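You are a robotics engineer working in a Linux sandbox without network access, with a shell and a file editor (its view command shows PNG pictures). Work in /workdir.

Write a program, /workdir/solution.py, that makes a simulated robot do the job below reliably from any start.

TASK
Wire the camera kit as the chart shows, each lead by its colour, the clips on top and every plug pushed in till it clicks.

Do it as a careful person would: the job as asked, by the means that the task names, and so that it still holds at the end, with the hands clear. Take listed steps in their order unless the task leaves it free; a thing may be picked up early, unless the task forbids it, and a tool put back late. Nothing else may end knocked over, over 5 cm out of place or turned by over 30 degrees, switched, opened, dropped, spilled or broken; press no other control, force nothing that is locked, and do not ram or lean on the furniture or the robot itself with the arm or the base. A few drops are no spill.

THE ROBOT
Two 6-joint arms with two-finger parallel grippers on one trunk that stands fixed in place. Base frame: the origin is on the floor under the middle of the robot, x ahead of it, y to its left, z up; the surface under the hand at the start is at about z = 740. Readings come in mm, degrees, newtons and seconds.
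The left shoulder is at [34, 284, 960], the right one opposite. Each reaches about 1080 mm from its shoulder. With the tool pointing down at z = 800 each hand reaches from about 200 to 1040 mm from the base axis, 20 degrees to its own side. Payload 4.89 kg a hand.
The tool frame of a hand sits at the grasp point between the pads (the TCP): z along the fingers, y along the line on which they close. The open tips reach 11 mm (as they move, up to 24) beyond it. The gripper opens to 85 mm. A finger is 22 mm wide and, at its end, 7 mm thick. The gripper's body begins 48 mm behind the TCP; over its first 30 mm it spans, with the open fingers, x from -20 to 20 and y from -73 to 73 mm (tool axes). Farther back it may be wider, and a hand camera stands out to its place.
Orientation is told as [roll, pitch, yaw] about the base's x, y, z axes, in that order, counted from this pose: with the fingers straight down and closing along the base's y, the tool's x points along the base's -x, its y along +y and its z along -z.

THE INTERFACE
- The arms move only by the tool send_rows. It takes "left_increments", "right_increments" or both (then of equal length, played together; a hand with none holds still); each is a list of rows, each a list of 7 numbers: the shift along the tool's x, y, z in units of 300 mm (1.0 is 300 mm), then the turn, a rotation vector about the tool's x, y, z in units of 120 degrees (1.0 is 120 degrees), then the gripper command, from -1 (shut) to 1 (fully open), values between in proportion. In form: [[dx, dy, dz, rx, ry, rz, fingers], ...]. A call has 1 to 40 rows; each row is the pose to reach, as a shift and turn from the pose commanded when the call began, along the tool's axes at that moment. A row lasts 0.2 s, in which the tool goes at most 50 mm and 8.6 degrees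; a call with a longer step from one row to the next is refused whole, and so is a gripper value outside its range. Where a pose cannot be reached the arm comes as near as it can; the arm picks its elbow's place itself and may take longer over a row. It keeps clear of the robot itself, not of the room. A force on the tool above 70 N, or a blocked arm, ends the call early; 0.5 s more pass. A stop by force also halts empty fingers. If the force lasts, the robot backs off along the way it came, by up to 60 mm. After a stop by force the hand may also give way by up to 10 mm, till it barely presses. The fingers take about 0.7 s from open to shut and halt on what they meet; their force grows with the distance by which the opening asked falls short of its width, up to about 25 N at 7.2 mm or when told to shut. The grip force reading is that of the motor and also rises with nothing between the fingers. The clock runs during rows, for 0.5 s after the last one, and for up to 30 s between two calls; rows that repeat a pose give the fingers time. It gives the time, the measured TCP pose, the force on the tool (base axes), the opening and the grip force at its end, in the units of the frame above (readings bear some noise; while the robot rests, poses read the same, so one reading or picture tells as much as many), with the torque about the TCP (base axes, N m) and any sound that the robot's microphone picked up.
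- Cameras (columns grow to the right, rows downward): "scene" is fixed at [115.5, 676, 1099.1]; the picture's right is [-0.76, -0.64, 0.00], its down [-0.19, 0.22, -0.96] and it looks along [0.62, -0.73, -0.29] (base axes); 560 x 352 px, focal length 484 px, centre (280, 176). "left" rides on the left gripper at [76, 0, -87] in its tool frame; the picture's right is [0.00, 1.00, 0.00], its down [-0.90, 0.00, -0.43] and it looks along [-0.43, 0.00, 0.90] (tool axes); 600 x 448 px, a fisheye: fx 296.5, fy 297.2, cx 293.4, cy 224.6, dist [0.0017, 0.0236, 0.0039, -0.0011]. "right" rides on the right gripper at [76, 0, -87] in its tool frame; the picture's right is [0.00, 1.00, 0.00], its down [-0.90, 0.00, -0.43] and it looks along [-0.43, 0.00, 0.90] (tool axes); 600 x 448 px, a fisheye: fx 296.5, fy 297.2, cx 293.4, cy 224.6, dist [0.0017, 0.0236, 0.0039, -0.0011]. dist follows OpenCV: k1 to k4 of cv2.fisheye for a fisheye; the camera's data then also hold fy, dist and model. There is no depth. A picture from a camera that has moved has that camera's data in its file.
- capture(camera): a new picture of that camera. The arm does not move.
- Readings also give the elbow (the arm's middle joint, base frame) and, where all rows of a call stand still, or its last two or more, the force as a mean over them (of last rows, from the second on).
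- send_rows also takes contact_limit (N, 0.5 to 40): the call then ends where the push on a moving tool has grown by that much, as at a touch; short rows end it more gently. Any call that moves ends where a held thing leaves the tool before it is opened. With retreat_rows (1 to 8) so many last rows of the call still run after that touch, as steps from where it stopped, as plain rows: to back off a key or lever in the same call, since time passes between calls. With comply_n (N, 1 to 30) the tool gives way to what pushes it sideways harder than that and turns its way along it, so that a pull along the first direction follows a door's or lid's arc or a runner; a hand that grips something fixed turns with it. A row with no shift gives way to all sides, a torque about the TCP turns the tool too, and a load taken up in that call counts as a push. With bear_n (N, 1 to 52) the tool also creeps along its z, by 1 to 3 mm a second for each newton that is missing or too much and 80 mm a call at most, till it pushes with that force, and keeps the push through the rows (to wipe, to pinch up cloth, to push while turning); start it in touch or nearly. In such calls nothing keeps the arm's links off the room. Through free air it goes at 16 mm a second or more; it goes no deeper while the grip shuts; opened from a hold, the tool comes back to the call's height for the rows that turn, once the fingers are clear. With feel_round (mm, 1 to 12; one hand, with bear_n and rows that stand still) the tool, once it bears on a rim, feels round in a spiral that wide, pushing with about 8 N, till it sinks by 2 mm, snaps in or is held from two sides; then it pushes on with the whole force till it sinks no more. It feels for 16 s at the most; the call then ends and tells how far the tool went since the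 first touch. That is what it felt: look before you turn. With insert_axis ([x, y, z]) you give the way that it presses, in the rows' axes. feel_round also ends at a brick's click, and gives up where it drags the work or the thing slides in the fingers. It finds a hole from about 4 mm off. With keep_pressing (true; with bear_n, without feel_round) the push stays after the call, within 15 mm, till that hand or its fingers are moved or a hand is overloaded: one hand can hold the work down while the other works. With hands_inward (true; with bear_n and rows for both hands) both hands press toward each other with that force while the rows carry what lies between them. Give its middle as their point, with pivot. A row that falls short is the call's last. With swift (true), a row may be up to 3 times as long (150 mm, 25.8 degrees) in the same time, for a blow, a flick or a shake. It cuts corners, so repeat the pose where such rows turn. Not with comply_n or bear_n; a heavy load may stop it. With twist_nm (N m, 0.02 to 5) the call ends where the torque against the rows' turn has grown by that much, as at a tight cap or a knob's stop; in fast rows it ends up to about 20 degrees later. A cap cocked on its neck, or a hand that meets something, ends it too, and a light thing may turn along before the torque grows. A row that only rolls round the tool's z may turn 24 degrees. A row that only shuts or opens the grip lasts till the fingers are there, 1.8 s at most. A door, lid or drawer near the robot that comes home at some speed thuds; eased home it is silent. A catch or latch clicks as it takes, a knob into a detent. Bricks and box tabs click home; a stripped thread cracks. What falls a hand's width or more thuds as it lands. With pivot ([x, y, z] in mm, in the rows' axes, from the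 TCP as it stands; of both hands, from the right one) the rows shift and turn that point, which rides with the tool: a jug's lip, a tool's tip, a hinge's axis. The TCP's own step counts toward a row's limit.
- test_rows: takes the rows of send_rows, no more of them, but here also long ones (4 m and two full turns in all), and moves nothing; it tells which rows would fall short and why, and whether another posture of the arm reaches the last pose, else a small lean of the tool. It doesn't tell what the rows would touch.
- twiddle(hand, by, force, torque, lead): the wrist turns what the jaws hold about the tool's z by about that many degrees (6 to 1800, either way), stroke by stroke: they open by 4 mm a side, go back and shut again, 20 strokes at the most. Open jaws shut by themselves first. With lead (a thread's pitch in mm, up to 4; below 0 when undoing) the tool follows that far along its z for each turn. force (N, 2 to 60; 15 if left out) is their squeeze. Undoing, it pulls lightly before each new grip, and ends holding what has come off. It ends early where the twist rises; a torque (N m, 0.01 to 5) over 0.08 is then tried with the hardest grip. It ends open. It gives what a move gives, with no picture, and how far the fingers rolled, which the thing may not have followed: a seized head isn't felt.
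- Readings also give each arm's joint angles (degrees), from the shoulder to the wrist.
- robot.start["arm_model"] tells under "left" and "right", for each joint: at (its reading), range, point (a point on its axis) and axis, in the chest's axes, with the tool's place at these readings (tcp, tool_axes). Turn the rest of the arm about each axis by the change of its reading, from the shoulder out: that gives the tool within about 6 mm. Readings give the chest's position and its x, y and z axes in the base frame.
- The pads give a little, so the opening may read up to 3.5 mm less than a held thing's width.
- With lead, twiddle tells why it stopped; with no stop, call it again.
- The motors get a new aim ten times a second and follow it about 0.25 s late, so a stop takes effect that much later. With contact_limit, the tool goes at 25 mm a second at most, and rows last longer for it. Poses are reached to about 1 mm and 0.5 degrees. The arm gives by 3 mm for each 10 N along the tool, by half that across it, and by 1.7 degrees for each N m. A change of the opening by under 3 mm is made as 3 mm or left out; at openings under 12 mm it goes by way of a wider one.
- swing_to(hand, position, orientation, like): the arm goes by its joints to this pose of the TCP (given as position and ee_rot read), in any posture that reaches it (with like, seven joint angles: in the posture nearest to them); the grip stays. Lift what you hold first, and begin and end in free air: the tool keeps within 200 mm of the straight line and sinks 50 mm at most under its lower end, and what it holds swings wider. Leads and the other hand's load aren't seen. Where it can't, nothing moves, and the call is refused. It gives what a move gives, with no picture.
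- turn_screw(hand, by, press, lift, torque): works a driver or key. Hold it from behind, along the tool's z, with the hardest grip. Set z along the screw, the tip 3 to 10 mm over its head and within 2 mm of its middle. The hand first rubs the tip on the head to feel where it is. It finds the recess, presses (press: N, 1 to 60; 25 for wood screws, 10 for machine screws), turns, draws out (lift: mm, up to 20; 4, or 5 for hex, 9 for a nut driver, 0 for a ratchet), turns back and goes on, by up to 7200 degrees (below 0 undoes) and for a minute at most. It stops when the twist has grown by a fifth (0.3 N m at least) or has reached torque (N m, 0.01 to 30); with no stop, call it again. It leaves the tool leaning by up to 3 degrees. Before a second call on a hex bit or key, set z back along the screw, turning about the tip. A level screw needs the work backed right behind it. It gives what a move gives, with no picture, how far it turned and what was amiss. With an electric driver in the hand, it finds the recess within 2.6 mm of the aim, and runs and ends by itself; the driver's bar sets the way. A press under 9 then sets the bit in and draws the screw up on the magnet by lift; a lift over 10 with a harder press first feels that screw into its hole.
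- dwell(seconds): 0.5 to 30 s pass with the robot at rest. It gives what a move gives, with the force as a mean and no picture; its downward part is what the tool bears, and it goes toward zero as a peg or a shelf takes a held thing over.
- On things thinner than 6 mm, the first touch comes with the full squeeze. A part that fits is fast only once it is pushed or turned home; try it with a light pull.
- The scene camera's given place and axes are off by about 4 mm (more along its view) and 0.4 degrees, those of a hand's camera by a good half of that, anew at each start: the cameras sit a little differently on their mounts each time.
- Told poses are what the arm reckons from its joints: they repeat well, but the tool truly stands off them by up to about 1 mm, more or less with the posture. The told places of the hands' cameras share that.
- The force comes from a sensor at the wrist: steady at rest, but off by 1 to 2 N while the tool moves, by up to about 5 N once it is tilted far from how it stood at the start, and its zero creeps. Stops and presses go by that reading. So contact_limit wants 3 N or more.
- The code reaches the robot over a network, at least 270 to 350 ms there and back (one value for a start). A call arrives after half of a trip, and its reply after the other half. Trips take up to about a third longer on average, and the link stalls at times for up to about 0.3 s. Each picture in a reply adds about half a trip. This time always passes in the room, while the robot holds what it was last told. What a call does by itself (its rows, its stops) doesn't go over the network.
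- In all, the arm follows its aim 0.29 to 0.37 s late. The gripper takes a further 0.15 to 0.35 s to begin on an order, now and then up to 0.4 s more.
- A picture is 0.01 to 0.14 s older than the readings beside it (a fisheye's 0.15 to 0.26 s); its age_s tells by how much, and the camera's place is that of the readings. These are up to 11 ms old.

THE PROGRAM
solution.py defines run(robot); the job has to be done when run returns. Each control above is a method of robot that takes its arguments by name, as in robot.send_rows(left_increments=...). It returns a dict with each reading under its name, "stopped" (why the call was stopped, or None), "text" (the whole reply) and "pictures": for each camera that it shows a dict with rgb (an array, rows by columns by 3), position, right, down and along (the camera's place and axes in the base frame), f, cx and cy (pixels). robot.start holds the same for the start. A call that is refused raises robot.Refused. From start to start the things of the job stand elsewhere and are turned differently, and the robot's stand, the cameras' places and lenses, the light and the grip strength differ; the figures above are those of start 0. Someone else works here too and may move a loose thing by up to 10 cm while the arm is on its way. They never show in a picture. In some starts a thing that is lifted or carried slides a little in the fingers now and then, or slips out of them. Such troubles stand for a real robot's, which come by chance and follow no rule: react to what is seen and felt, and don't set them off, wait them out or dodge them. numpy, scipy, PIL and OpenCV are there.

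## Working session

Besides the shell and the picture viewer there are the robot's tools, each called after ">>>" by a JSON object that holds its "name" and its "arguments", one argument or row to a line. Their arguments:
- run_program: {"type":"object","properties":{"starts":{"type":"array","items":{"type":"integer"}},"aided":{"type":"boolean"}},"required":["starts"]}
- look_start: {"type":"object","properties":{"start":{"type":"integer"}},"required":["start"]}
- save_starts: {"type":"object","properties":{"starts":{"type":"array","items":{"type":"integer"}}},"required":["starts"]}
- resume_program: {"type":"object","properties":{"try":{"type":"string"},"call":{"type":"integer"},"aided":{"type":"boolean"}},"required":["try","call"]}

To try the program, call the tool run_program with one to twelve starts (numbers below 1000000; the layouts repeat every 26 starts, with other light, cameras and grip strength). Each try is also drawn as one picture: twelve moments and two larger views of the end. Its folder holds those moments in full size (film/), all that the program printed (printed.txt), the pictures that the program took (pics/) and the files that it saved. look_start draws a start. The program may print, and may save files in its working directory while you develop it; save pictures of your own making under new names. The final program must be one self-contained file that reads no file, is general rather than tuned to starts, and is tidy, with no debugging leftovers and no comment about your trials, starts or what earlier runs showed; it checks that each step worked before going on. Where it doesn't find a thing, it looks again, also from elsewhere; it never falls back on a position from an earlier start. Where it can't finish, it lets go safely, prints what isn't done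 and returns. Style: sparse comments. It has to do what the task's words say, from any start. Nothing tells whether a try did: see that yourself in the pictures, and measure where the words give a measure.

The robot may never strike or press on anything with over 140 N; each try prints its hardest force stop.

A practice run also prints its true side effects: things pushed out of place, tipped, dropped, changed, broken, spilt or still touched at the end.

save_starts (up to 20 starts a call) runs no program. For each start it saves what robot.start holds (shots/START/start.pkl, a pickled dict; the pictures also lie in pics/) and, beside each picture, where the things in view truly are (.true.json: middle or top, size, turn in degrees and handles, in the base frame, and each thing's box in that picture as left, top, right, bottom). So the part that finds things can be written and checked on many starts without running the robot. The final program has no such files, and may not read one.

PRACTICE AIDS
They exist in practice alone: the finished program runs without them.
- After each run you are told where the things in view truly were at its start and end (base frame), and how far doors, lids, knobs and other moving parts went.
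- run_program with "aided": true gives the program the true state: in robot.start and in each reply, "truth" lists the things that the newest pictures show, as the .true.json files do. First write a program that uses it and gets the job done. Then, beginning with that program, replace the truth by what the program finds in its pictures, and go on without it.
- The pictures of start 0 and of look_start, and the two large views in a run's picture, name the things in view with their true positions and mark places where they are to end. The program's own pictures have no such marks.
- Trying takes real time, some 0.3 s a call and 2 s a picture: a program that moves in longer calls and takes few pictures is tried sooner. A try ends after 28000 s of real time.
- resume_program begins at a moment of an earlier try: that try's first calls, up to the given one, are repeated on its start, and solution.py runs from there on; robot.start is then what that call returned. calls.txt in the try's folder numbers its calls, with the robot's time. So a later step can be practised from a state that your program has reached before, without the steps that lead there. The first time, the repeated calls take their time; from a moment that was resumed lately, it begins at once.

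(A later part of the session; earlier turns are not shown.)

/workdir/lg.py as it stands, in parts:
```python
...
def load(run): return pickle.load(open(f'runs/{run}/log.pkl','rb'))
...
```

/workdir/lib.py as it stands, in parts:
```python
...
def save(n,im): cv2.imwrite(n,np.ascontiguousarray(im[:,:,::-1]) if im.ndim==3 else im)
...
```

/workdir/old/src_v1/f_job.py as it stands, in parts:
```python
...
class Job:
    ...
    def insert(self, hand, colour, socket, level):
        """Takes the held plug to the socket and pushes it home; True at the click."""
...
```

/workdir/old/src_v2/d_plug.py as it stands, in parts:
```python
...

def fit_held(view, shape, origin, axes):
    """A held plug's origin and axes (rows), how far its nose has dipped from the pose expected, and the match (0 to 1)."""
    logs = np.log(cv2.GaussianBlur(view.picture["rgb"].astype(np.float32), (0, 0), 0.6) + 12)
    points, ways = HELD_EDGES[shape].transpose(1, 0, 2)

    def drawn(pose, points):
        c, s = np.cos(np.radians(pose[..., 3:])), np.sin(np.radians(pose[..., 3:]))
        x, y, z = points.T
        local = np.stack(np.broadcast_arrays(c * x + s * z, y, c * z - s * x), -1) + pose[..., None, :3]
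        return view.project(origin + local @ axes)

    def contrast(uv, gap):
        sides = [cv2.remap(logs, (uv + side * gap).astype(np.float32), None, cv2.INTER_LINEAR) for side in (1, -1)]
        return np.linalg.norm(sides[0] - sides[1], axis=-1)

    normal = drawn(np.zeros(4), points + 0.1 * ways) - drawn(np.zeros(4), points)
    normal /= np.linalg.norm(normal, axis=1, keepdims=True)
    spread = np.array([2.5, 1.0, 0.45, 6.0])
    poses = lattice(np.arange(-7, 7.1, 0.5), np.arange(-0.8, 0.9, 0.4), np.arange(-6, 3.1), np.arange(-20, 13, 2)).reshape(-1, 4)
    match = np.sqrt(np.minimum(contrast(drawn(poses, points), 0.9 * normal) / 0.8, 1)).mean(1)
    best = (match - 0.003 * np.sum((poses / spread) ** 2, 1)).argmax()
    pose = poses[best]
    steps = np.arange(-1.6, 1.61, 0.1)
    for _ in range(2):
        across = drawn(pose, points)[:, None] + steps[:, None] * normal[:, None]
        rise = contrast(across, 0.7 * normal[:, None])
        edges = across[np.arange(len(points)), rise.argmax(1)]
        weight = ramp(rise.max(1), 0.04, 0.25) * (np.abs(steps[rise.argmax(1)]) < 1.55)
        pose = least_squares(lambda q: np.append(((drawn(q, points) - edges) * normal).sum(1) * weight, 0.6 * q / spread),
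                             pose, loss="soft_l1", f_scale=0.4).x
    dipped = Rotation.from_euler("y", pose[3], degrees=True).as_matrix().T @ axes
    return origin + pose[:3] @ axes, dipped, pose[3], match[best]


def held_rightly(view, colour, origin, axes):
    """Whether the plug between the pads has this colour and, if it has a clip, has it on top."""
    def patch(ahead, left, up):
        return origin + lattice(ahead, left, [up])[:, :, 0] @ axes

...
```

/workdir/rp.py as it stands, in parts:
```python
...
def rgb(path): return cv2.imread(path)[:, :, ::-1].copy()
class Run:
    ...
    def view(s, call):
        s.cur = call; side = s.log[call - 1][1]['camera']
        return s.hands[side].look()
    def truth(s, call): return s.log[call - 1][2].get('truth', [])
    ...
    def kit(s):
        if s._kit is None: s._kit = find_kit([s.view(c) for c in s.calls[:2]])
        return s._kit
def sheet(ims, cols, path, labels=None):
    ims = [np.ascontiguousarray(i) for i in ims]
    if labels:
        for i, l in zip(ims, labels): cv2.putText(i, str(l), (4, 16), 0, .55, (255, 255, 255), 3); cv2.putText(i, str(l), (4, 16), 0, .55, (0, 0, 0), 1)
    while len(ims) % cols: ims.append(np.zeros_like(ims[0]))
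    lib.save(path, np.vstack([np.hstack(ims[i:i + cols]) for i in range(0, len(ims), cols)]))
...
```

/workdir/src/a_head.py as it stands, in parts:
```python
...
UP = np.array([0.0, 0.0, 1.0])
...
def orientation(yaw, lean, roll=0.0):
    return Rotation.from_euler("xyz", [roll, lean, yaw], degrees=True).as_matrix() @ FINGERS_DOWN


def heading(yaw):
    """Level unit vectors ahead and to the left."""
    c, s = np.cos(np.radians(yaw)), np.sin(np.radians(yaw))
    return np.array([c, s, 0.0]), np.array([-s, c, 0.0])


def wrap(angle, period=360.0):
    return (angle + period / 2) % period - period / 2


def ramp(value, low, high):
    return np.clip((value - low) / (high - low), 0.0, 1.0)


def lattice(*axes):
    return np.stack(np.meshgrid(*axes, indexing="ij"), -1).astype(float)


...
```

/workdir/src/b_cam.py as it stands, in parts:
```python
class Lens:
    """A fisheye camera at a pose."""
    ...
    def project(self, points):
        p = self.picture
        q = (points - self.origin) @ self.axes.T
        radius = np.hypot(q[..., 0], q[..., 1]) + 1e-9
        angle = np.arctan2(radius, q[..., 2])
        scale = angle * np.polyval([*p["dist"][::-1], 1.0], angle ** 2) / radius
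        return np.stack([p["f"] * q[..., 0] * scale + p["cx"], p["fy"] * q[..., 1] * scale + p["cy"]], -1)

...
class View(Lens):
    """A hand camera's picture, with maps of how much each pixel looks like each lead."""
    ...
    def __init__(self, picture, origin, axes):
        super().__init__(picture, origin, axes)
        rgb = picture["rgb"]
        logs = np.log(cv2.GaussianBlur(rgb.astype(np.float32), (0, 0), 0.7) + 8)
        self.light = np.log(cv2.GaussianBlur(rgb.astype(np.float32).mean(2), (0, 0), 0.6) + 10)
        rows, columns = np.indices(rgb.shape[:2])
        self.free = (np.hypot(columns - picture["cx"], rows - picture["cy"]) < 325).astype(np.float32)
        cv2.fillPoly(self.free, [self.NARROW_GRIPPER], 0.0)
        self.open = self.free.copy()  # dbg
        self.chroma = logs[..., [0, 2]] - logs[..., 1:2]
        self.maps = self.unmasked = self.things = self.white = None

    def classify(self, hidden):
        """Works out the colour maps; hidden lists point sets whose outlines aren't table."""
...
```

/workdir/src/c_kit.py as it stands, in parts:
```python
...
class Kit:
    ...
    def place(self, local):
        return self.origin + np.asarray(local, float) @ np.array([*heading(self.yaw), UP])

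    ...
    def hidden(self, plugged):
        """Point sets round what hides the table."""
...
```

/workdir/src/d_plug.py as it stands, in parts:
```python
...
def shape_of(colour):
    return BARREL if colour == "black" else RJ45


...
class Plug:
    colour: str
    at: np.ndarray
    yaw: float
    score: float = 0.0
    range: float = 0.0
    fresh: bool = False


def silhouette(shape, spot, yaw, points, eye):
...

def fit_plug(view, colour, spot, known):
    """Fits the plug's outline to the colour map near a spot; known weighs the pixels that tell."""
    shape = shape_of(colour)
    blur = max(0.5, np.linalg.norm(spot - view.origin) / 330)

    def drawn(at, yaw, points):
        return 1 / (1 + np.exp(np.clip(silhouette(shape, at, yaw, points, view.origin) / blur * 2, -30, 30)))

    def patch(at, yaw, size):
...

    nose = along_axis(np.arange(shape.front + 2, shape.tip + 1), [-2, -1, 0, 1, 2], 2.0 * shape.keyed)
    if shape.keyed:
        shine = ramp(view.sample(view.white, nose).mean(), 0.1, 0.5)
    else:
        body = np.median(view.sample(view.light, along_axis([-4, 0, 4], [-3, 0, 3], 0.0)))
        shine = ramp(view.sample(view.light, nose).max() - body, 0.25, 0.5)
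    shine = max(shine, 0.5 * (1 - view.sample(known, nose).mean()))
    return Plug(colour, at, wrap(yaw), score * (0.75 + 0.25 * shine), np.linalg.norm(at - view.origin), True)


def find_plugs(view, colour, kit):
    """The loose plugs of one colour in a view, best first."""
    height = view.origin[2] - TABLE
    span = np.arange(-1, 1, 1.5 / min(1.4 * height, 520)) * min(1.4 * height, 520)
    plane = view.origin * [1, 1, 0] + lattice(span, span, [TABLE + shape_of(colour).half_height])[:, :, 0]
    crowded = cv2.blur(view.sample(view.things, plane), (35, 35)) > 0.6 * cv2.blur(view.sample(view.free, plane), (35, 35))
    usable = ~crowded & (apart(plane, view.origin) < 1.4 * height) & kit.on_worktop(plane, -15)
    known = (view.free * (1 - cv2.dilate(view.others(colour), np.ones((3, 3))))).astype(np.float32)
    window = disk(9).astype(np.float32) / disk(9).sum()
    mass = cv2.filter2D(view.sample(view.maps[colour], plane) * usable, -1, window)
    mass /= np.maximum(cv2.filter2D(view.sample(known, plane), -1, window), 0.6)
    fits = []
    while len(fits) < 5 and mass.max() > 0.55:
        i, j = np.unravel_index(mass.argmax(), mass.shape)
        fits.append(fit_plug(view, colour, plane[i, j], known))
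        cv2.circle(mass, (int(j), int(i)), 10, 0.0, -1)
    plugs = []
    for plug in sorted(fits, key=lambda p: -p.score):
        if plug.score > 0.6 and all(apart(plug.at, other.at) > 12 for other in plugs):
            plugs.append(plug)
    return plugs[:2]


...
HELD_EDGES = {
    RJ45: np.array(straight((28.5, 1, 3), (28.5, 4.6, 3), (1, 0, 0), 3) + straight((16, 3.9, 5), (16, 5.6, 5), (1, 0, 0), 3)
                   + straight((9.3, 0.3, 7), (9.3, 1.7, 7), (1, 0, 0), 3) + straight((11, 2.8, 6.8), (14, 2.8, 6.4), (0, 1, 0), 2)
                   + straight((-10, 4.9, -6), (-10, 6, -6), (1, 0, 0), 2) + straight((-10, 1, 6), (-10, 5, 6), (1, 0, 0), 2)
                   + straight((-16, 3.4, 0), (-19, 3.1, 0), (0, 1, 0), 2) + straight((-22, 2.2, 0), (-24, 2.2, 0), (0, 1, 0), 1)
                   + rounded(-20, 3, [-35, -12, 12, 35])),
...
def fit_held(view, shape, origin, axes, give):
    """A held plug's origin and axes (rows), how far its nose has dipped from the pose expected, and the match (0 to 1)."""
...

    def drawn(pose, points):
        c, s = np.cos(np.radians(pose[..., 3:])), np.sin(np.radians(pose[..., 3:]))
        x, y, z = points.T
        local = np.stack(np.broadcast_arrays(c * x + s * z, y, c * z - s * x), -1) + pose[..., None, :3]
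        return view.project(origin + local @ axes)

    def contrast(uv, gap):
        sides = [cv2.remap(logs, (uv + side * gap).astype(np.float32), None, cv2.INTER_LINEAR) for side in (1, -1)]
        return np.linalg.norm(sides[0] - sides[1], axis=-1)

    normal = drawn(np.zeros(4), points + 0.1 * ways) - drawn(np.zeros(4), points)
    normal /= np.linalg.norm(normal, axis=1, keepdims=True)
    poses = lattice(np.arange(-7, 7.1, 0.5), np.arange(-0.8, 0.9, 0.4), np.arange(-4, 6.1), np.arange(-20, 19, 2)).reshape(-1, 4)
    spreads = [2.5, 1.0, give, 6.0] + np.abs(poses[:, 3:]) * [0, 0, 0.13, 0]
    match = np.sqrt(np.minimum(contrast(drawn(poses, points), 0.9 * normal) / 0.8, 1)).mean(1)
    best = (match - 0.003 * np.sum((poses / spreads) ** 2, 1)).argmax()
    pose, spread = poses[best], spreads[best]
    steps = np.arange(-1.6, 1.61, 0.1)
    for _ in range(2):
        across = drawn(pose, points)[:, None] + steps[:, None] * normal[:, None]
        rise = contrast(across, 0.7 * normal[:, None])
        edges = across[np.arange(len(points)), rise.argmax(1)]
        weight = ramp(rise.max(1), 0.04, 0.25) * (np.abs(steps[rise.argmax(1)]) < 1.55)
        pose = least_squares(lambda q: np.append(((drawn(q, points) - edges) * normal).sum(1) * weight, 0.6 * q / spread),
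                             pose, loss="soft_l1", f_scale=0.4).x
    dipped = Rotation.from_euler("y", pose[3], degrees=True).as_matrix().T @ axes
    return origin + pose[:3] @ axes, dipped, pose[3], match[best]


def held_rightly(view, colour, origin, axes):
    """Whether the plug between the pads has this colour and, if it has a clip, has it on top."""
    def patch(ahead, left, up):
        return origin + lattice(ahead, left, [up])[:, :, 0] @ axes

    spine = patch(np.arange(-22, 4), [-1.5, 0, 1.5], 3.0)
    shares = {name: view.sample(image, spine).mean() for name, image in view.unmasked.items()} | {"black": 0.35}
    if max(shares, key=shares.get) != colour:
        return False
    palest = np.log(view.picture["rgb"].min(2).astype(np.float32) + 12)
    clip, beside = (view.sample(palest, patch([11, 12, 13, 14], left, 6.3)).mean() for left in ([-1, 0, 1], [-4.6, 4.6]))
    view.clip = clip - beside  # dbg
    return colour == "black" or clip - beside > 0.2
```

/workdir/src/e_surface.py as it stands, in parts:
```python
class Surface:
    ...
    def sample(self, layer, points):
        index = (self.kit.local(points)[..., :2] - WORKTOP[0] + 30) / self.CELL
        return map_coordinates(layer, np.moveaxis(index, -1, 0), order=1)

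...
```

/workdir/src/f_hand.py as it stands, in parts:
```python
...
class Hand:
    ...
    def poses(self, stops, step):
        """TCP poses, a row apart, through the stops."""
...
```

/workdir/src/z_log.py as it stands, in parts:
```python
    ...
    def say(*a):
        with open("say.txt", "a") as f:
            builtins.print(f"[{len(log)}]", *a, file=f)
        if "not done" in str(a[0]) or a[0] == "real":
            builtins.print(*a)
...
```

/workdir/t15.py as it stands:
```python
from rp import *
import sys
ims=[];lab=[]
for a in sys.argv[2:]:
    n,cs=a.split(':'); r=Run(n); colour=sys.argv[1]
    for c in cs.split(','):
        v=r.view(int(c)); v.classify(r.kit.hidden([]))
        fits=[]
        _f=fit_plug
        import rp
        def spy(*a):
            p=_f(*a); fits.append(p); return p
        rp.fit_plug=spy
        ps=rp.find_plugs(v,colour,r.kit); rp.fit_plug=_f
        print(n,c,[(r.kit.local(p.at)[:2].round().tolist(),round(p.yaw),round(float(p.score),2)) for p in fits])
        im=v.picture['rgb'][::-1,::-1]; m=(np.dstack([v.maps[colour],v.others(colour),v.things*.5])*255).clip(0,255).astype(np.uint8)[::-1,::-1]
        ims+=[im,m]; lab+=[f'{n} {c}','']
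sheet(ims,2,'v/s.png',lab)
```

View /workdir/v/s.png

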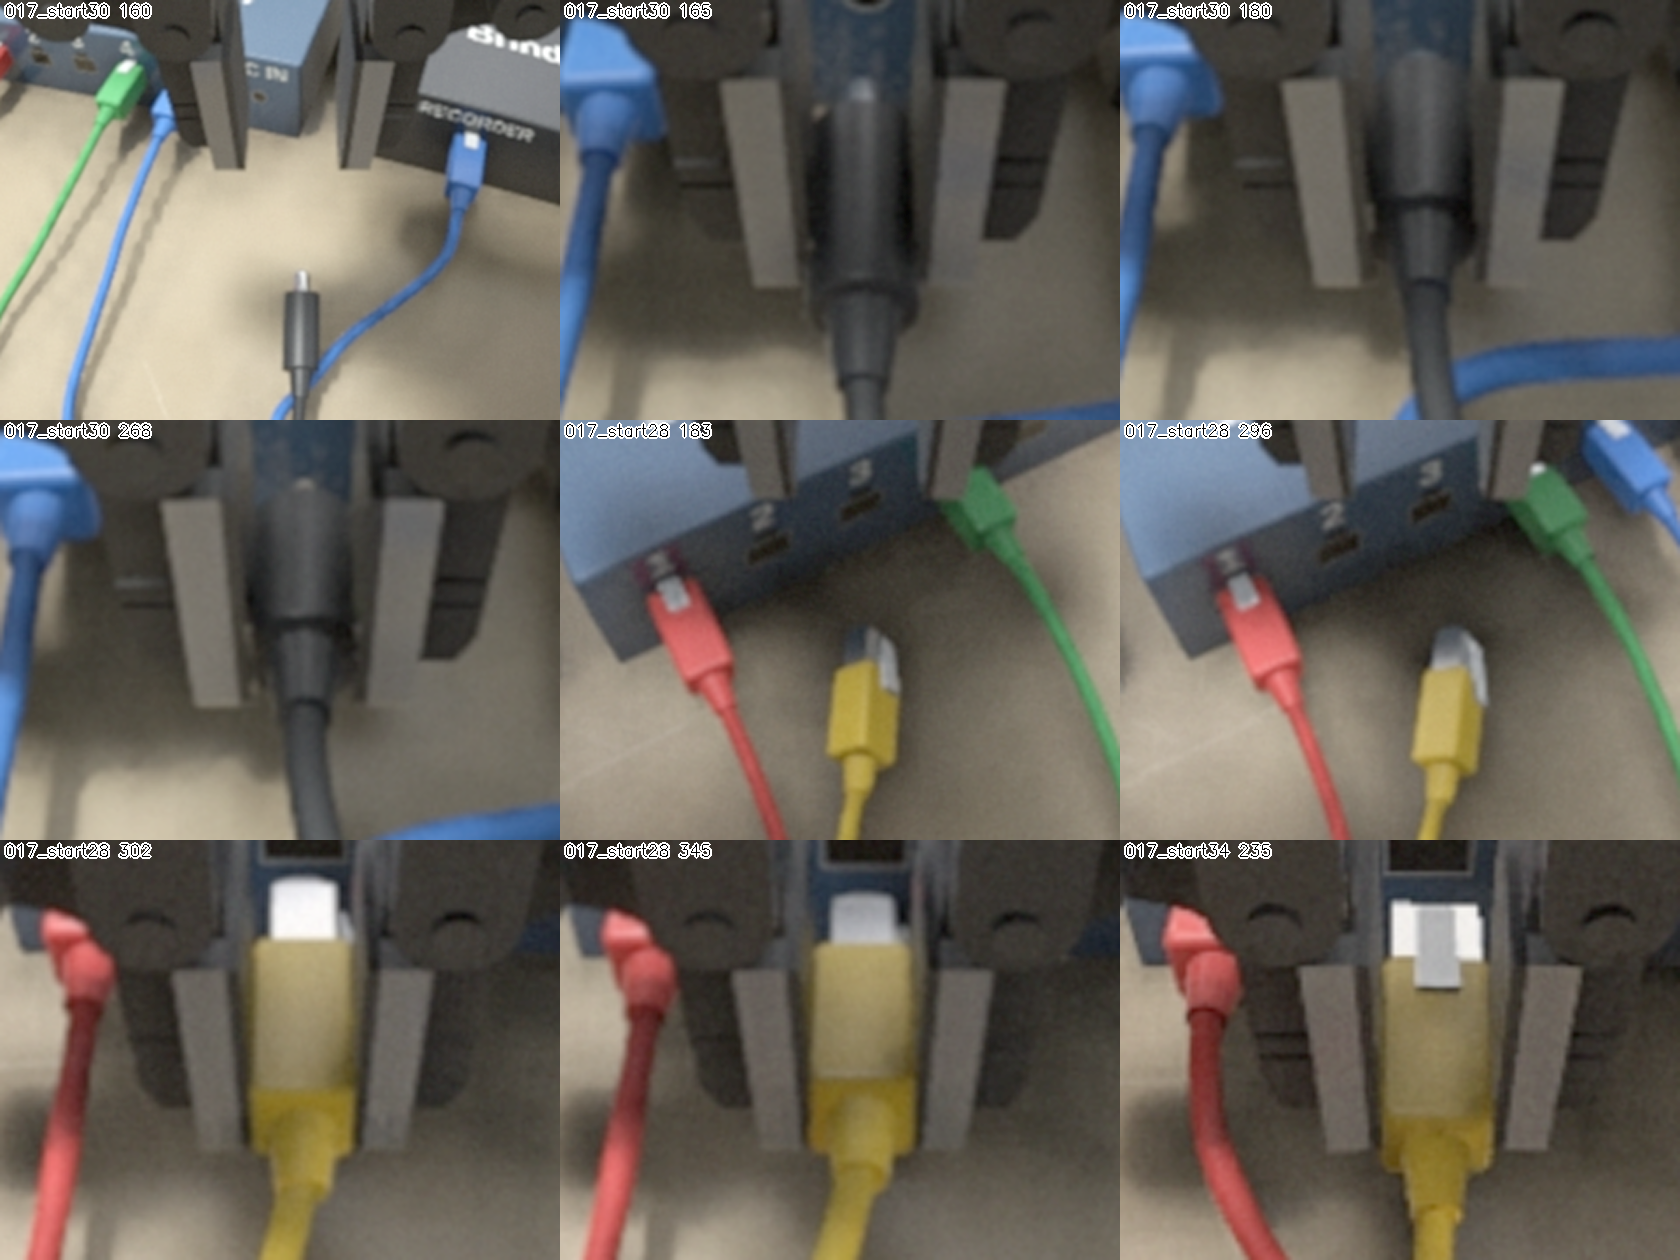

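```bash
cd /workdir && cat > t17.py <<'E'
"""Collects in-hand pictures with the truth."""
from rp import *
import sys
D=[]
for d in sorted(sum((glob.glob('runs/'+a+'*') for a in sys.argv[2:]),[])):
    r=Run(d[5:]); L=open(d+'/say.txt').read().split('\n'); log=r.log
    for k,l in enumerate(L):
        m=re.match(r'\[(\d+)\]   take (\S+) (\S+)',l)
        if not m: continue
        j=k+1
        while j<len(L) and 'snag' in L[j]: j+=1
        n=re.match(r'\[(\d+)\]   nose moved',L[j])
        c=re.match(r'\[\d+\]   close \[(.*?)\] (\S+) .*, (\S+), (\S+)\)',L[k-1])
        if not n or not c: continue
        colour=[x for x in L[:k] if re.match(r'\[\d+\] (red|yellow|green|blue|black) ',x)][-1].split()[1]
        a,b=int(m[1]),int(n[1]); side=log[b-1][1]['camera']; sh=shape_of(colour)
        h=r.hands[side]; h.reply=log[a-1][2]; tcp,tool=h.measured
        at=r.kit.place([*map(float,c[1].split()),sh.half_height])
        v=r.view(b); v.classify(r.kit.hidden([]))
        T=[t for t in r.truth(b) if t['name']==colour+' plug']
        if not T: continue
        t=min(T,key=lambda t:np.linalg.norm(np.array(t['centre'])-v.tcp-[8,0,-19]))
        D.append(dict(run=d[5:],call=b,side=side,colour=colour,picture=v.picture,origin=v.origin,axes=v.axes,tcp=v.tcp,tool=v.tool,truth=t,
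                      o=tool.T@(at-tcp)*[1,0,1],ax=orientation(0,float(c[4])),raised='True' in c[3],h=float(m[2]),w=float(m[3])))
pickle.dump(D,open(sys.argv[1],'wb')); print(len(D))
E
timeout 570 python3 t17.py v/held3.pkl 016 017
```

```text
252
```

```bash
cd /workdir && cat > t18.py <<'E'
from rp import *
import sys
from multiprocessing import Pool
D = pickle.load(open('v/held3.pkl', 'rb'))
def one(a):
    i,g=a; d=D[i]; t=d['truth']; v=Lens(d['picture'], d['origin'], d['axes']); sh=shape_of(d['colour'])
    o0=d['tcp']+d['tool']@d['o']; a0=d['ax']@d['tool'].T
    o,ax,dip,m=fit_held(v,sh,o0,a0,g[d['raised']])
    pitch = np.radians(90 - t['tilt']); f = heading(t['yaw'] + 90)[0] * np.cos(pitch) - UP * np.sin(pitch)
    nose = np.array(t['centre']) + (sh.tip - (5.3 if sh.keyed else 3.6)) * f
    po = np.array(t['centre']) - (5.3 if sh.keyed else 3.6) * f
    return [*(o+sh.tip*ax[0]-nose), dip-(90-t['tilt']), m, 90-t['tilt'], (po-o0)[2], d['raised'], sh.keyed]
if __name__=='__main__':
  for g in eval(sys.argv[1]):
    with Pool(2) as P: E=np.array(P.map(one,[(i,g) for i in range(len(D))]),float)
    np.save('v/E.npy',E)
    print(g)
    for name,sel in [('rj',(E[:,8]==1)&(E[:,7]==0)),('rj raised',(E[:,8]==1)&(E[:,7]==1)),('barrel',E[:,8]==0)]:
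        e=E[sel&(abs(E[:,3])<8)]; print('  ',name,len(e),'of',sel.sum(),'mean',e[:,:4].mean(0).round(2),'sd',e[:,:4].std(0).round(2),'z range',np.sort(e[:,2])[[0,1,-3,-2,-1]].round(1))
    print('   bad',[(D[i]['run'][4:],D[i]['call'],round(E[i,2],1),round(E[i,3])) for i in np.where((abs(E[:,2])>2.3)|(abs(E[:,3])>5))[0]])
E
time python3 t18.py "[(.45,1.5),(.2,.5)]"; python3 - <<'E'
import numpy as np
E=np.load('/workdir/v/E.npy')
for k in (1,0):
  for lo,hi in [(-15,-6),(-6,-2),(-2,2),(2,5),(5,15)]:
    for r in (0,1):
        s=(E[:,5]>=lo)&(E[:,5]<hi)&(E[:,7]==r)&(E[:,8]==k)
        if s.sum(): print('keyed',k,lo,hi,'raised',r,s.sum(),'dip',E[s,5].mean().round(1),'z',E[s,6].mean().round(2),E[s,6].std().round(2))
E
```

```text
(0.45, 1.5)
   rj 178 of 180 mean [ 0.27 -0.03  0.22 -0.52] sd [3.67 0.53 0.72 0.73] z range [-1.4 -1.   2.3  2.3  2.3]
   rj raised 19 of 19 mean [-0.31 -0.06  0.41 -0.47] sd [0.79 0.64 1.03 0.66] z range [-1.5 -0.9  1.7  1.7  2.5]
   barrel 49 of 53 mean [-0.2  -0.09 -0.1  -0.61] sd [0.85 0.46 0.64 0.9 ] z range [-2.7 -1.6  0.8  0.9  1.1]
   bad [('start28', 345, np.float64(5.0), -13), ('start28', 388, np.float64(5.2), -13), ('start30', 180, np.float64(16.9), -27), ('start30', 209, np.float64(18.3), -26), ('start30', 224, np.float64(17.7), -27), ('start30', 239, np.float64(13.3), -29), ('start30', 268, np.float64(-2.7), -4), ('start35', 193, np.float64(2.5), -1)]
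(0.2, 0.5)
   rj 178 of 180 mean [ 0.57 -0.03 -0.02 -0.69] sd [3.62 0.53 0.58 0.68] z range [-1.2 -1.1  1.6  1.7  1.9]
   rj raised 19 of 19 mean [ 0.01 -0.06  0.15 -0.64] sd [0.74 0.64 0.89 0.56] z range [-1.  -1.   1.   1.7  2. ]
   barrel 49 of 53 mean [-0.31 -0.08 -0.02 -0.47] sd [0.87 0.47 0.62 0.9 ] z range [-2.2 -1.7  0.8  1.   1.2]
   bad [('start28', 345, np.float64(4.7), -13), ('start28', 388, np.float64(4.2), -13), ('start30', 180, np.float64(16.8), -27), ('start30', 209, np.float64(18.4), -26), ('start30', 224, np.float64(17.6), -27), ('start30', 239, np.float64(13.3), -29)]
keyed 1 -15 -6 raised 0 2 dip -9.0 z -1.65 0.74
keyed 1 -15 -6 raised 1 1 dip -12.0 z 1.75 0.0
keyed 1 -6 -2 raised 0 5 dip -3.2 z -0.09 0.32
keyed 1 -6 -2 raised 1 2 dip -3.5 z 1.03 0.27
keyed 1 -2 2 raised 0 154 dip -0.0 z 0.5 0.53
keyed 1 -2 2 raised 1 13 dip 0.0 z 0.66 0.44
keyed 1 2 5 raised 0 11 dip 2.7 z 1.41 0.47
keyed 1 2 5 raised 1 3 dip 3.7 z 1.76 0.02
keyed 1 5 15 raised 0 8 dip 7.5 z 2.9 0.68
keyed 0 -2 2 raised 0 44 dip -0.1 z -0.01 0.35
keyed 0 -2 2 raised 1 2 dip -0.5 z 1.83 1.84
keyed 0 2 5 raised 0 2 dip 3.0 z 0.83 0.19
keyed 0 5 15 raised 0 5 dip 9.8 z 2.97 0.6
real	0m33.709s
user	1m0.225s
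sys	0m5.814s
```

```bash
cd /workdir && python3 - <<'E'
def sub(f,a,b):
    t=open(f).read(); assert t.count(a)==1,(f,a,t.count(a)); open(f,'w').write(t.replace(a,b))
f='src/d_plug.py'
sub(f,'''        x, y, z = points.T
        local = np.stack(np.broadcast_arrays(c * x + s * z, y, c * z - s * x), -1) + pose[..., None, :3]
        return view.project(origin + local @ axes)
''','''        x, y, z = points.T
        return view.project(middle(pose)[..., None, :] + np.stack(np.broadcast_arrays(c * x + s * z, y, c * z - s * x), -1) @ axes)
''')
sub(f,'''    def drawn(pose, points):
        c, s =''','''    def middle(pose):
        """A plug that dips has lain with its nose on the table, so it sits higher."""
        return origin + (pose[..., :3] + 0.3 * np.maximum(pose[..., 3:], 0) * UP) @ axes

    def drawn(pose, points):
        c, s =''')
sub(f,'''np.arange(-4, 6.1), np.arange(-20, 19, 2)).reshape(-1, 4)
    spreads = [2.5, 1.0, give, 6.0] + np.abs(poses[:, 3:]) * [0, 0, 0.13, 0]
''','''np.arange(-5, 5.1), np.arange(-14, 19, 2)).reshape(-1, 4)
    odd = np.minimum((poses / [2.5, 1.0, 0.45, 6.0]) ** 2, [99, 99, give[0], 99]).sum(1)
''')
sub(f,'''    best = (match - 0.003 * np.sum((poses / spreads) ** 2, 1)).argmax()
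    pose, spread = poses[best], spreads[best]
''','''    best = (match - 0.003 * odd).argmax()
    pose, spread = poses[best], [2.5, 1.0, give[1] if abs(poses[best, 2]) < 2 else 4.0, 6.0]
''')
sub(f,'return origin + pose[:3] @ axes, dipped','return middle(pose), dipped')
t=open('t18.py').read()
t=t.replace("o,ax,dip,m=fit_held(v,sh,o0,a0,g[d['raised']])","o,ax,dip,m=fit_held(v,sh,o0+[0,0,g[2]],a0,g)").replace("abs(E[:,3])>5))[0]])","abs(E[:,3])>5))[0]][:9], (abs(E[:,2])>2.3).sum())").replace("round(E[i,2],1)","round(float(E[i,2]),1)")
open('t18.py','w').write(t)
E
time python3 t18.py "[(15,.2,0),(25,.2,0),(15,.2,4),(25,.2,4),(25,.2,-4)]"
```

```text
(15, 0.2, 0)
   rj 178 of 180 mean [ 0.64 -0.03 -0.08 -0.72] sd [3.61 0.54 0.5  0.72] z range [-2.9 -1.1  1.   1.   1.2]
   rj raised 19 of 19 mean [ 0.57 -0.06 -0.33 -0.93] sd [0.63 0.65 0.47 0.68] z range [-1.1 -0.9  0.2  0.3  0.8]
   barrel 53 of 53 mean [-0.42 -0.09  0.1  -0.45] sd [0.78 0.46 0.51 0.94] z range [-2.3 -0.6  0.8  1.   1.2]
   bad [('start17', 17, -2.9, -4), ('start28', 345, 3.5, -14), ('start28', 388, 3.9, -13)] 3
(25, 0.2, 0)
   rj 178 of 180 mean [ 0.64 -0.03 -0.08 -0.72] sd [3.61 0.54 0.5  0.72] z range [-2.9 -1.1  1.   1.   1.2]
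   rj raised 19 of 19 mean [ 0.57 -0.06 -0.33 -0.93] sd [0.63 0.65 0.47 0.68] z range [-1.1 -0.9  0.2  0.3  0.8]
   barrel 53 of 53 mean [-0.42 -0.09  0.1  -0.45] sd [0.78 0.46 0.51 0.94] z range [-2.3 -0.6  0.8  1.   1.2]
   bad [('start17', 17, -2.9, -4), ('start28', 345, 3.5, -14), ('start28', 388, 3.9, -13)] 3
(15, 0.2, 4)
   rj 180 of 180 mean [-2.21  0.21  2.58  0.92] sd [5.39 2.43 1.52 1.45] z range [-1.4 -1.1  4.5  8.5  9.4]
   rj raised 19 of 19 mean [-3.03 -0.04  2.65  1.1 ] sd [1.11 0.62 0.81 0.84] z range [0.2 1.7 3.5 3.6 4.1]
   barrel 48 of 53 mean [-2.49 -0.08  2.78  1.12] sd [3.05 0.45 3.21 2.59] z range [-1.8 -1.7 10.3 11.9 14.9]
   bad [('start16', 17, 2.9, 3), ('start16', 33, 3.8, 2), ('start16', 48, 2.7, 1), ('start16', 77, 3.6, 2), ('start16', 93, 3.0, 1), ('start16', 174, 3.1, 1), ('start16', 193, 3.4, 2), ('start16', 240, 3.0, 3), ('start17', 33, 3.5, 1)] 196
(25, 0.2, 4)
   rj 178 of 180 mean [-3.23 -0.04  3.04  1.35] sd [3.94 0.55 0.66 0.93] z range [-0.6 -0.2  4.4  4.5  4.7]
   rj raised 19 of 19 mean [-3.21 -0.04  2.79  1.21] sd [0.85 0.62 0.57 0.82] z range [1.7 1.8 3.5 3.6 4.1]
   barrel 48 of 53 mean [-4.37 -0.06  3.64  2.38] sd [1.72 0.45 1.14 1.6 ] z range [ 0.5  2.8  4.4  4.5 10.3]
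   bad [('start16', 17, 2.9, 3), ('start16', 33, 3.8, 2), ('start16', 48, 2.7, 1), ('start16', 77, 3.6, 2), ('start16', 93, 3.0, 1), ('start16', 174, 3.1, 1), ('start16', 193, 3.4, 2), ('start16', 209, 3.1, 1), ('start16', 225, 3.4, 3)] 234
(25, 0.2, -4)
   rj 180 of 180 mean [ 4.08  0.22 -2.59 -2.69] sd [4.78 2.54 1.29 1.2 ] z range [-4.3 -4.   2.3  2.4  2.6]
   rj raised 18 of 19 mean [ 3.75  0.02 -2.83 -2.99] sd [1.57 0.59 1.4  0.82] z range [-4.3 -3.8 -2.5 -2.1  2.5]
   barrel 53 of 53 mean [ 3.15 -0.12 -2.8  -3.21] sd [0.8  0.49 0.56 0.71] z range [-4.9 -3.9 -2.  -1.8 -1.7]
   bad [('start16', 17, -3.3, -2), ('start16', 33, -2.7, -2), ('start16', 48, -3.8, -2), ('start16', 77, -2.6, -2), ('start16', 174, -3.2, -3), ('start16', 193, -3.0, -2), ('start16', 209, -3.2, -3), ('start16', 225, -3.0, -3), ('start16', 240, -3.2, -3)] 213
real	1m11.314s
user	2m6.010s
sys	0m12.989s
```

```bash
cd /workdir && cat > t19.py <<'E'
"""Clip offset in close looks."""
from rp import *
import sys
from multiprocessing import Pool
def collect(d):
    r=Run(d[5:]); L=open(d+'/say.txt').read().split('\n'); out=[]
    for k,l in enumerate(L):
        c=re.match(r'\[(\d+)\]   close \[(.*?)\] (\S+) (\S+)',l)
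        if not c or float(c[4])==0: continue
        colour=[x for x in L[:k] if re.match(r'\[\d+\] (red|yellow|green|blue|black) ',x)][-1].split()[1]
        if colour=='black' or int(c[1]) not in r.files: continue
        v=r.view(int(c[1])); at=r.kit.place([*map(float,c[2].split()),6]); yaw=float(c[3])
        grid=at+lattice(np.arange(-12,32,.5),np.arange(-14,14.1,.5),[5])[:,:,0]@np.array([*heading(yaw),UP])
        out.append((d[5:],int(c[1]),colour,v.sample(v.picture['rgb'],grid)))
    return out
if __name__=='__main__':
    with Pool(2) as P: D=sum(P.map(collect,sorted(glob.glob('runs/01[67]*')+glob.glob('runs/015_start6'))),[])
    pickle.dump(D,open('v/clips.pkl','wb')); print(len(D))
E
timeout 570 python3 t19.py; python3 - <<'E'
import pickle,collections,numpy as np
D=pickle.load(open('/workdir/v/held3.pkl','rb'))
print(sorted(collections.Counter(d['w'] for d in D if d['colour']!='black').items()), sorted(collections.Counter(d['w'] for d in D if d['colour']=='black').items()))
import sys; sys.path.insert(0,'/workdir')
from rp import sheet,cv2
C=pickle.load(open('/workdir/v/clips.pkl','rb'))
sel=[c for c in C if c[0]=='017_start28' and c[1]>115 and c[2]=='yellow'][-9:]+[c for c in C if c[0]=='015_start6'][-14:]+C[::12][:25]
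sheet([cv2.resize(np.ascontiguousarray(c[3][::-1,::-1]),None,fx=2,fy=2) for c in sel],16,'/workdir/v/s.png',[c[0][9:]+' '+str(c[1]) for c in sel])
E
```

```text
309
[(12.9, 1), (13.3, 2), (13.9, 32), (14.0, 112), (14.1, 49), (14.4, 2), (14.7, 1)] [(12.3, 1), (12.7, 12), (12.8, 22), (12.9, 16), (13.0, 2)]
```

View /workdir/v/s.png

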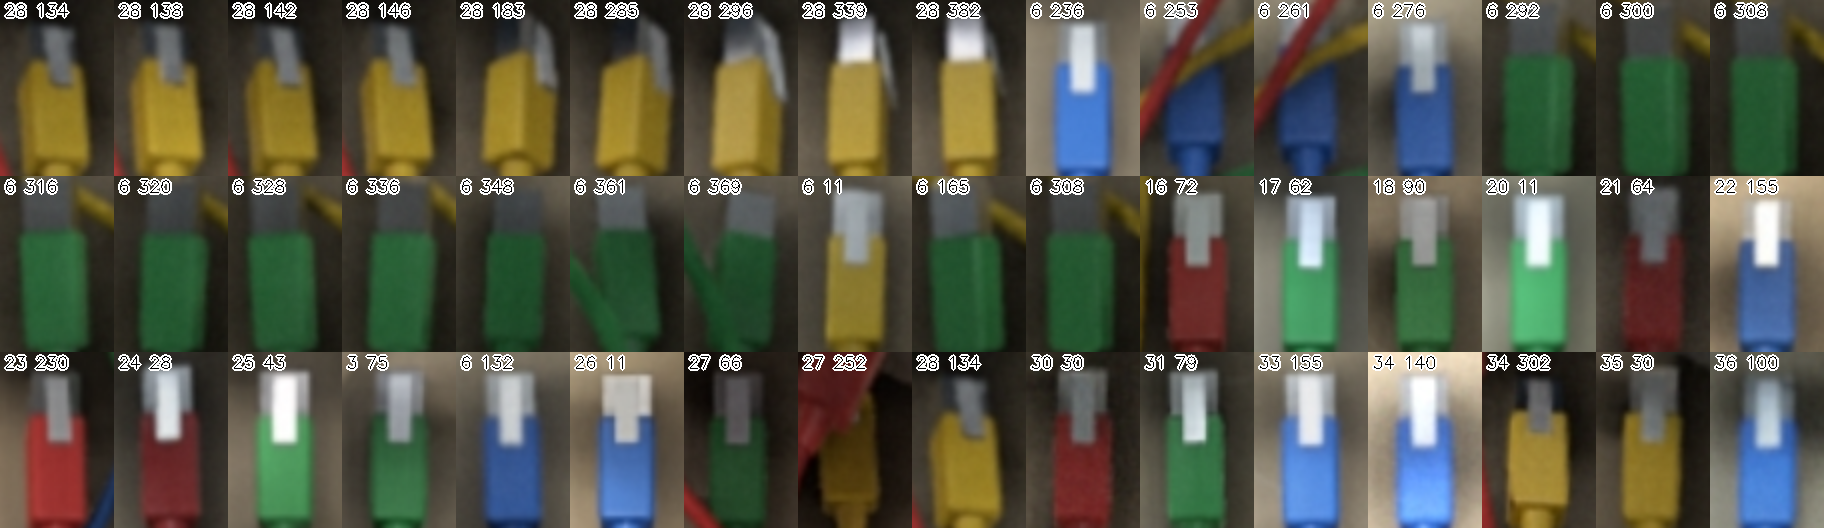

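```bash
cd /workdir && grep -n "give" src/*.py | cut -c1-170; python3 - <<'E'
import pickle,numpy as np,cv2
C=pickle.load(open('/workdir/v/clips.pkl','rb'))
rows=[]
for n,c,col,im in C:
    p=np.log(im.min(2).astype(np.float32)+12)
    x=np.arange(-12,32,.5); y=np.arange(-14,14.1,.5)
    prof=p[(x>=12)&(x<=15)].mean(0)-p[(x>=1)&(x<=5)].mean(0)
    prof=np.convolve(prof,np.ones(3)/3,'same')
    rows.append((round(float(prof[abs(y)<=2].max()),2),round(float(prof[(y>=3.5)&(y<=10)].max()),2),round(float(prof[(y<=-3.5)&(y>=-10)].max()),2),n[4:],c,col))
rows.sort()
for r in rows[:36]: print(r)
print(np.percentile([r[0] for r in rows],[15,25,50]))
E
```

```text
src/d_plug.py:150:def fit_held(view, shape, origin, axes, give):
src/d_plug.py:171:    odd = np.minimum((poses / [2.5, 1.0, 0.45, 6.0]) ** 2, [99, 99, give[0], 99]).sum(1)
src/d_plug.py:174:    pose, spread = poses[best], [2.5, 1.0, give[1] if abs(poses[best, 2]) < 2 else 4.0, 6.0]
src/g_job.py:109:        """A wide view round a place given in the kit's axes."""
src/g_job.py:403:    def line_up(self, colour, socket, origin, axes, give):
src/g_job.py:406:        origin and axes tell how the plug is expected to sit in the tool frame, give how far its height may be off.
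src/g_job.py:414:            seen, seen_axes, dip, match = fit_held(view, shape, view.tcp + view.tool @ origin, axes @ view.tool.T, give)
(-0.24, -0.2, 0.05, 'start23', 249, 'green')
(-0.23, -0.18, 0.1, 'start23', 276, 'green')
(-0.2, -0.17, 0.02, 'start23', 332, 'green')
(-0.19, -0.15, 0.08, 'start23', 290, 'green')
(-0.18, -0.16, -0.04, 'start23', 304, 'green')
(-0.16, -0.11, -0.06, 'start23', 262, 'green')
(-0.14, -0.1, -0.05, 'start23', 217, 'green')
(-0.11, -0.1, -0.09, 'start23', 317, 'green')
(-0.11, -0.09, -0.12, 'start23', 348, 'green')
(-0.11, -0.05, 1.06, 'start28', 285, 'yellow')
(-0.07, -0.04, 1.21, 'start28', 183, 'yellow')
(-0.05, -0.08, 1.11, 'start28', 296, 'yellow')
(-0.05, -0.05, -0.03, 'start23', 202, 'green')
(-0.04, -0.02, -0.06, 'start23', 187, 'green')
(-0.01, 0.29, 0.16, 'start6', 361, 'green')
(-0.01, 0.45, -0.1, 'start6', 261, 'blue')
(0.0, 0.3, 0.29, 'start6', 149, 'green')
(0.03, 0.15, 0.26, 'start6', 173, 'green')
(0.03, 0.16, 0.1, 'start6', 157, 'green')
(0.03, 0.17, 0.12, 'start6', 328, 'green')
(0.03, 0.18, 0.22, 'start6', 292, 'green')
(0.03, 0.21, 0.28, 'start6', 320, 'green')
(0.04, 0.05, 0.33, 'start6', 145, 'green')
(0.04, 0.42, -0.16, 'start6', 253, 'blue')
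(0.05, 0.15, 0.14, 'start6', 189, 'green')
(0.06, 0.04, 0.49, 'start28', 382, 'yellow')
(0.06, 0.05, 0.2, 'start6', 348, 'green')
(0.06, 0.15, 0.21, 'start6', 336, 'green')
(0.06, 0.17, 0.2, 'start6', 316, 'green')
(0.07, 0.12, 0.12, 'start6', 300, 'green')
(0.07, 0.16, 0.14, 'start6', 308, 'green')
(0.09, 0.2, 0.14, 'start6', 181, 'green')
(0.1, 0.11, 0.96, 'start28', 339, 'yellow')
(0.12, 0.59, 0.22, 'start6', 369, 'green')
(0.14, 0.21, 0.12, 'start6', 165, 'green')
(0.14, 0.25, 0.08, 'start6', 169, 'green')
[0.59 0.75 0.93]
```

```bash
cd /workdir && python3 - <<'E'
def sub(f,a,b):
    t=open(f).read(); assert t.count(a)==1,(f,a,t.count(a)); open(f,'w').write(t.replace(a,b))
def between(f,a,b,new):
    t=open(f).read(); i=t.index(a); j=t.index(b,i); open(f,'w').write(t[:i]+new+t[j:])
f='src/d_plug.py'
sub(f,'''    fresh: bool = False
''','''    fresh: bool = False
    clip_side: int = 0
''')
sub(f,'''    return Plug(colour, at, wrap(yaw), score * (0.75 + 0.25 * shine), np.linalg.norm(at - view.origin), True)
''','''    side = clip_side(view, at, np.array([*heading(yaw), UP])) if shape.keyed else 0
    return Plug(colour, at, wrap(yaw), score * (0.75 + 0.25 * shine), np.linalg.norm(at - view.origin), True, side)
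''')
sub(f,'''def fit_plug(view, colour, spot, known):''','''def clip_side(view, origin, axes):
    """0 if a plug's pale clip is on top, -1 if it is on the right, 1 if on the left or underneath."""
    left = np.arange(-10, 10.1)
    front, rear = (view.sample(view.pallor, origin + lattice(ahead, left, [5.5])[:, :, 0] @ axes).mean(0) for ahead in ([12, 13, 14], [1, 3, 5]))
    rise = front - rear
    if rise[np.abs(left) <= 2].max() > 0.25:
        return 0
    return -1 if rise[left < -3].max() > max(0.35, rise[left > 3].max()) else 1


def fit_plug(view, colour, spot, known):''')
sub(f,'view.sample(view.maps[colour], plane) * usable','view.sample(view.maps[colour] * known, plane) * usable')
sub(f,'while len(fits) < 5 and mass.max() > 0.55:','while len(fits) < 8 and mass.max() > 0.55 and sum(fit.score > 0.8 for fit in fits) < 3:')
between(f,'def fit_held(','def held_rightly','''def fit_held(view, shape, origin, axes):
    """A held plug's origin and axes (rows), how far its nose has dipped from the pose expected, and the match (0 to 1)."""
    logs = np.log(cv2.GaussianBlur(view.picture["rgb"].astype(np.float32), (0, 0), 0.6) + 12)
    points, ways = HELD_EDGES[shape].transpose(1, 0, 2)

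    def middle(pose):
        """The picture hardly tells the height; a plug that dips has lain nose down on the table, so it sits higher."""
        return origin + np.concatenate([pose[..., :2], 0.3 * np.maximum(pose[..., 2:], 0)], -1) @ axes

    def drawn(pose, points):
        c, s = np.cos(np.radians(pose[..., 2:])), np.sin(np.radians(pose[..., 2:]))
        x, y, z = points.T
        return view.project(middle(pose)[..., None, :] + np.stack(np.broadcast_arrays(c * x + s * z, y, c * z - s * x), -1) @ axes)

    def contrast(uv, gap):
        sides = [cv2.remap(logs, (uv + side * gap).astype(np.float32), None, cv2.INTER_LINEAR) for side in (1, -1)]
        return np.linalg.norm(sides[0] - sides[1], axis=-1)

    normal = drawn(np.zeros(3), points + 0.1 * ways) - drawn(np.zeros(3), points)
    normal /= np.linalg.norm(normal, axis=1, keepdims=True)
    poses = lattice(np.arange(-9, 9.1, 0.33), np.arange(-0.8, 0.9, 0.4), np.arange(-14, 19)).reshape(-1, 3)
    spread = np.array([3.0, 1.0, 6.0])
    match = np.sqrt(np.minimum(contrast(drawn(poses, points), 0.9 * normal) / 0.8, 1)).mean(1)
    best = (match - 0.003 * np.sum((poses / spread) ** 2, 1)).argmax()
    pose = poses[best]
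    steps = np.arange(-1.6, 1.61, 0.1)
    for _ in range(2):
        across = drawn(pose, points)[:, None] + steps[:, None] * normal[:, None]
        rise = contrast(across, 0.7 * normal[:, None])
        edges = across[np.arange(len(points)), rise.argmax(1)]
        weight = ramp(rise.max(1), 0.04, 0.25) * (np.abs(steps[rise.argmax(1)]) < 1.55)
        pose = least_squares(lambda q: np.append(((drawn(q, points) - edges) * normal).sum(1) * weight, 0.6 * q / spread),
                             pose, loss="soft_l1", f_scale=0.4).x
    dipped = Rotation.from_euler("y", pose[2], degrees=True).as_matrix().T @ axes
    return middle(pose), dipped, pose[2], match[best]


''')
between(f,'def held_rightly','    return colour == "black" or','''def colour_held(view, origin, axes):
    """The colour of the plug between the pads."""
    spine = origin + lattice(np.arange(-22, 4), [-1.5, 0, 1.5], [3.0])[:, :, 0] @ axes
    shares = {name: view.sample(image, spine).mean() for name, image in view.unmasked.items()} | {"black": 0.35}
    return max(shares, key=shares.get)
''')
sub(f,'''    return colour == "black" or clip - beside > 0.2
''','')
sub('src/b_cam.py','''        rows, columns = np.indices''','''        self.pallor = np.log(rgb.min(2).astype(np.float32) + 12)
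        rows, columns = np.indices''')
t=open('t18.py').read()
t=t.replace("v=Lens(","v=View(").replace("fit_held(v,sh,o0+[0,0,g[2]],a0,g)","fit_held(v,sh,o0+[0,0,g],a0)").replace("d['raised'], sh.keyed]","d['raised'], sh.keyed, clip_side(v,o,ax)]")
t+="    print('   side',[(D[i]['run'][4:],D[i]['call'],int(E[i,9])) for i in np.where((E[:,9]!=0)&(E[:,8]==1))[0]][:12], 'match', np.sort(E[:,4])[[0,1,2,3,5,10]].round(2))\n"
open('t18.py','w').write(t)
E
time python3 t18.py "[0,4,-4]"; python3 t15.py yellow 017_start34:45,47
```

```text
0
   rj 178 of 180 mean [ 0.69 -0.03 -0.12 -0.75] sd [3.61 0.53 0.5  0.72] z range [-3.1 -1.1  0.8  1.   1.2]
   rj raised 18 of 19 mean [ 0.61  0.01 -0.32 -0.9 ] sd [0.67 0.57 0.44 0.67] z range [-1.  -0.9  0.2  0.3  0.7]
   barrel 53 of 53 mean [-0.41 -0.09  0.11 -0.39] sd [0.79 0.46 0.52 0.78] z range [-2.3 -0.6  0.8  1.1  1.3]
   bad [('start17', 17, -3.1, -4), ('start24', 65, -4.0, 13), ('start28', 345, 3.5, -15), ('start28', 388, 3.9, -13)] 4
   side [('start28', 302, 1)] match [0.52 0.54 0.58 0.59 0.62 0.64]
4
   rj 178 of 180 mean [-3.47 -0.04  3.23  1.44] sd [3.94 0.55 0.52 0.93] z range [-0.3  2.3  4.5  4.6  4.8]
   rj raised 19 of 19 mean [-3.37 -0.02  2.89  1.37] sd [0.83 0.61 0.6  0.83] z range [1.4 1.9 3.5 3.6 4.2]
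   barrel 52 of 53 mean [-4.39 -0.06  3.58  2.6 ] sd [2.14 0.45 0.71 1.93] z range [0.5 2.8 4.4 4.5 6.5]
   bad [('start16', 17, 3.0, 3), ('start16', 33, 3.8, 2), ('start16', 48, 2.8, 1), ('start16', 77, 3.6, 2), ('start16', 93, 3.0, 1), ('start16', 174, 3.1, 1), ('start16', 193, 3.5, 2), ('start16', 209, 3.2, 1), ('start16', 225, 3.2, 5)] 248
   side [] match [0.55 0.57 0.58 0.59 0.59 0.62]
-4
   rj 179 of 180 mean [ 4.54  0.11 -3.05 -3.04] sd [4.16 1.85 0.58 0.83] z range [-6.2 -4.3 -1.6 -1.5 -1.4]
   rj raised 18 of 19 mean [ 4.3   0.01 -3.17 -3.49] sd [0.78 0.59 0.63 1.25] z range [-4.4 -3.8 -2.6 -2.1 -1.7]
   barrel 53 of 53 mean [ 3.14 -0.11 -2.87 -3.09] sd [0.83 0.49 0.57 1.06] z range [-5.  -4.2 -2.  -1.9 -1.7]
   bad [('start16', 17, -3.4, -2), ('start16', 33, -2.7, -2), ('start16', 48, -3.8, -2), ('start16', 77, -2.9, -3), ('start16', 93, -2.4, -5), ('start16', 174, -2.1, -5), ('start16', 193, -3.1, -2), ('start16', 209, -3.3, -3), ('start16', 225, -3.0, -3)] 228
   side [('start22', 161, 1), ('start24', 65, 1), ('start24', 222, 1), ('start28', 302, 1), ('start28', 388, 1)] match [0.49 0.53 0.56 0.58 0.59 0.63]
017_start34 45 [([-217.0, 196.0], 30, 0.85), ([-179.0, 69.0], 29, 0.84), ([-178.0, 69.0], 29, 0.84)]
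017_start34 47 [([-216.0, 196.0], 29, 0.9), ([-216.0, 196.0], 29, 0.9), ([-235.0, 38.0], -145, 0.5), ([-333.0, 5.0], -29, 0.39), ([-236.0, 37.0], -145, 0.5), ([-178.0, 68.0], 27, 0.86)]
real	0m28.985s
user	0m45.784s
sys	0m8.673s
```

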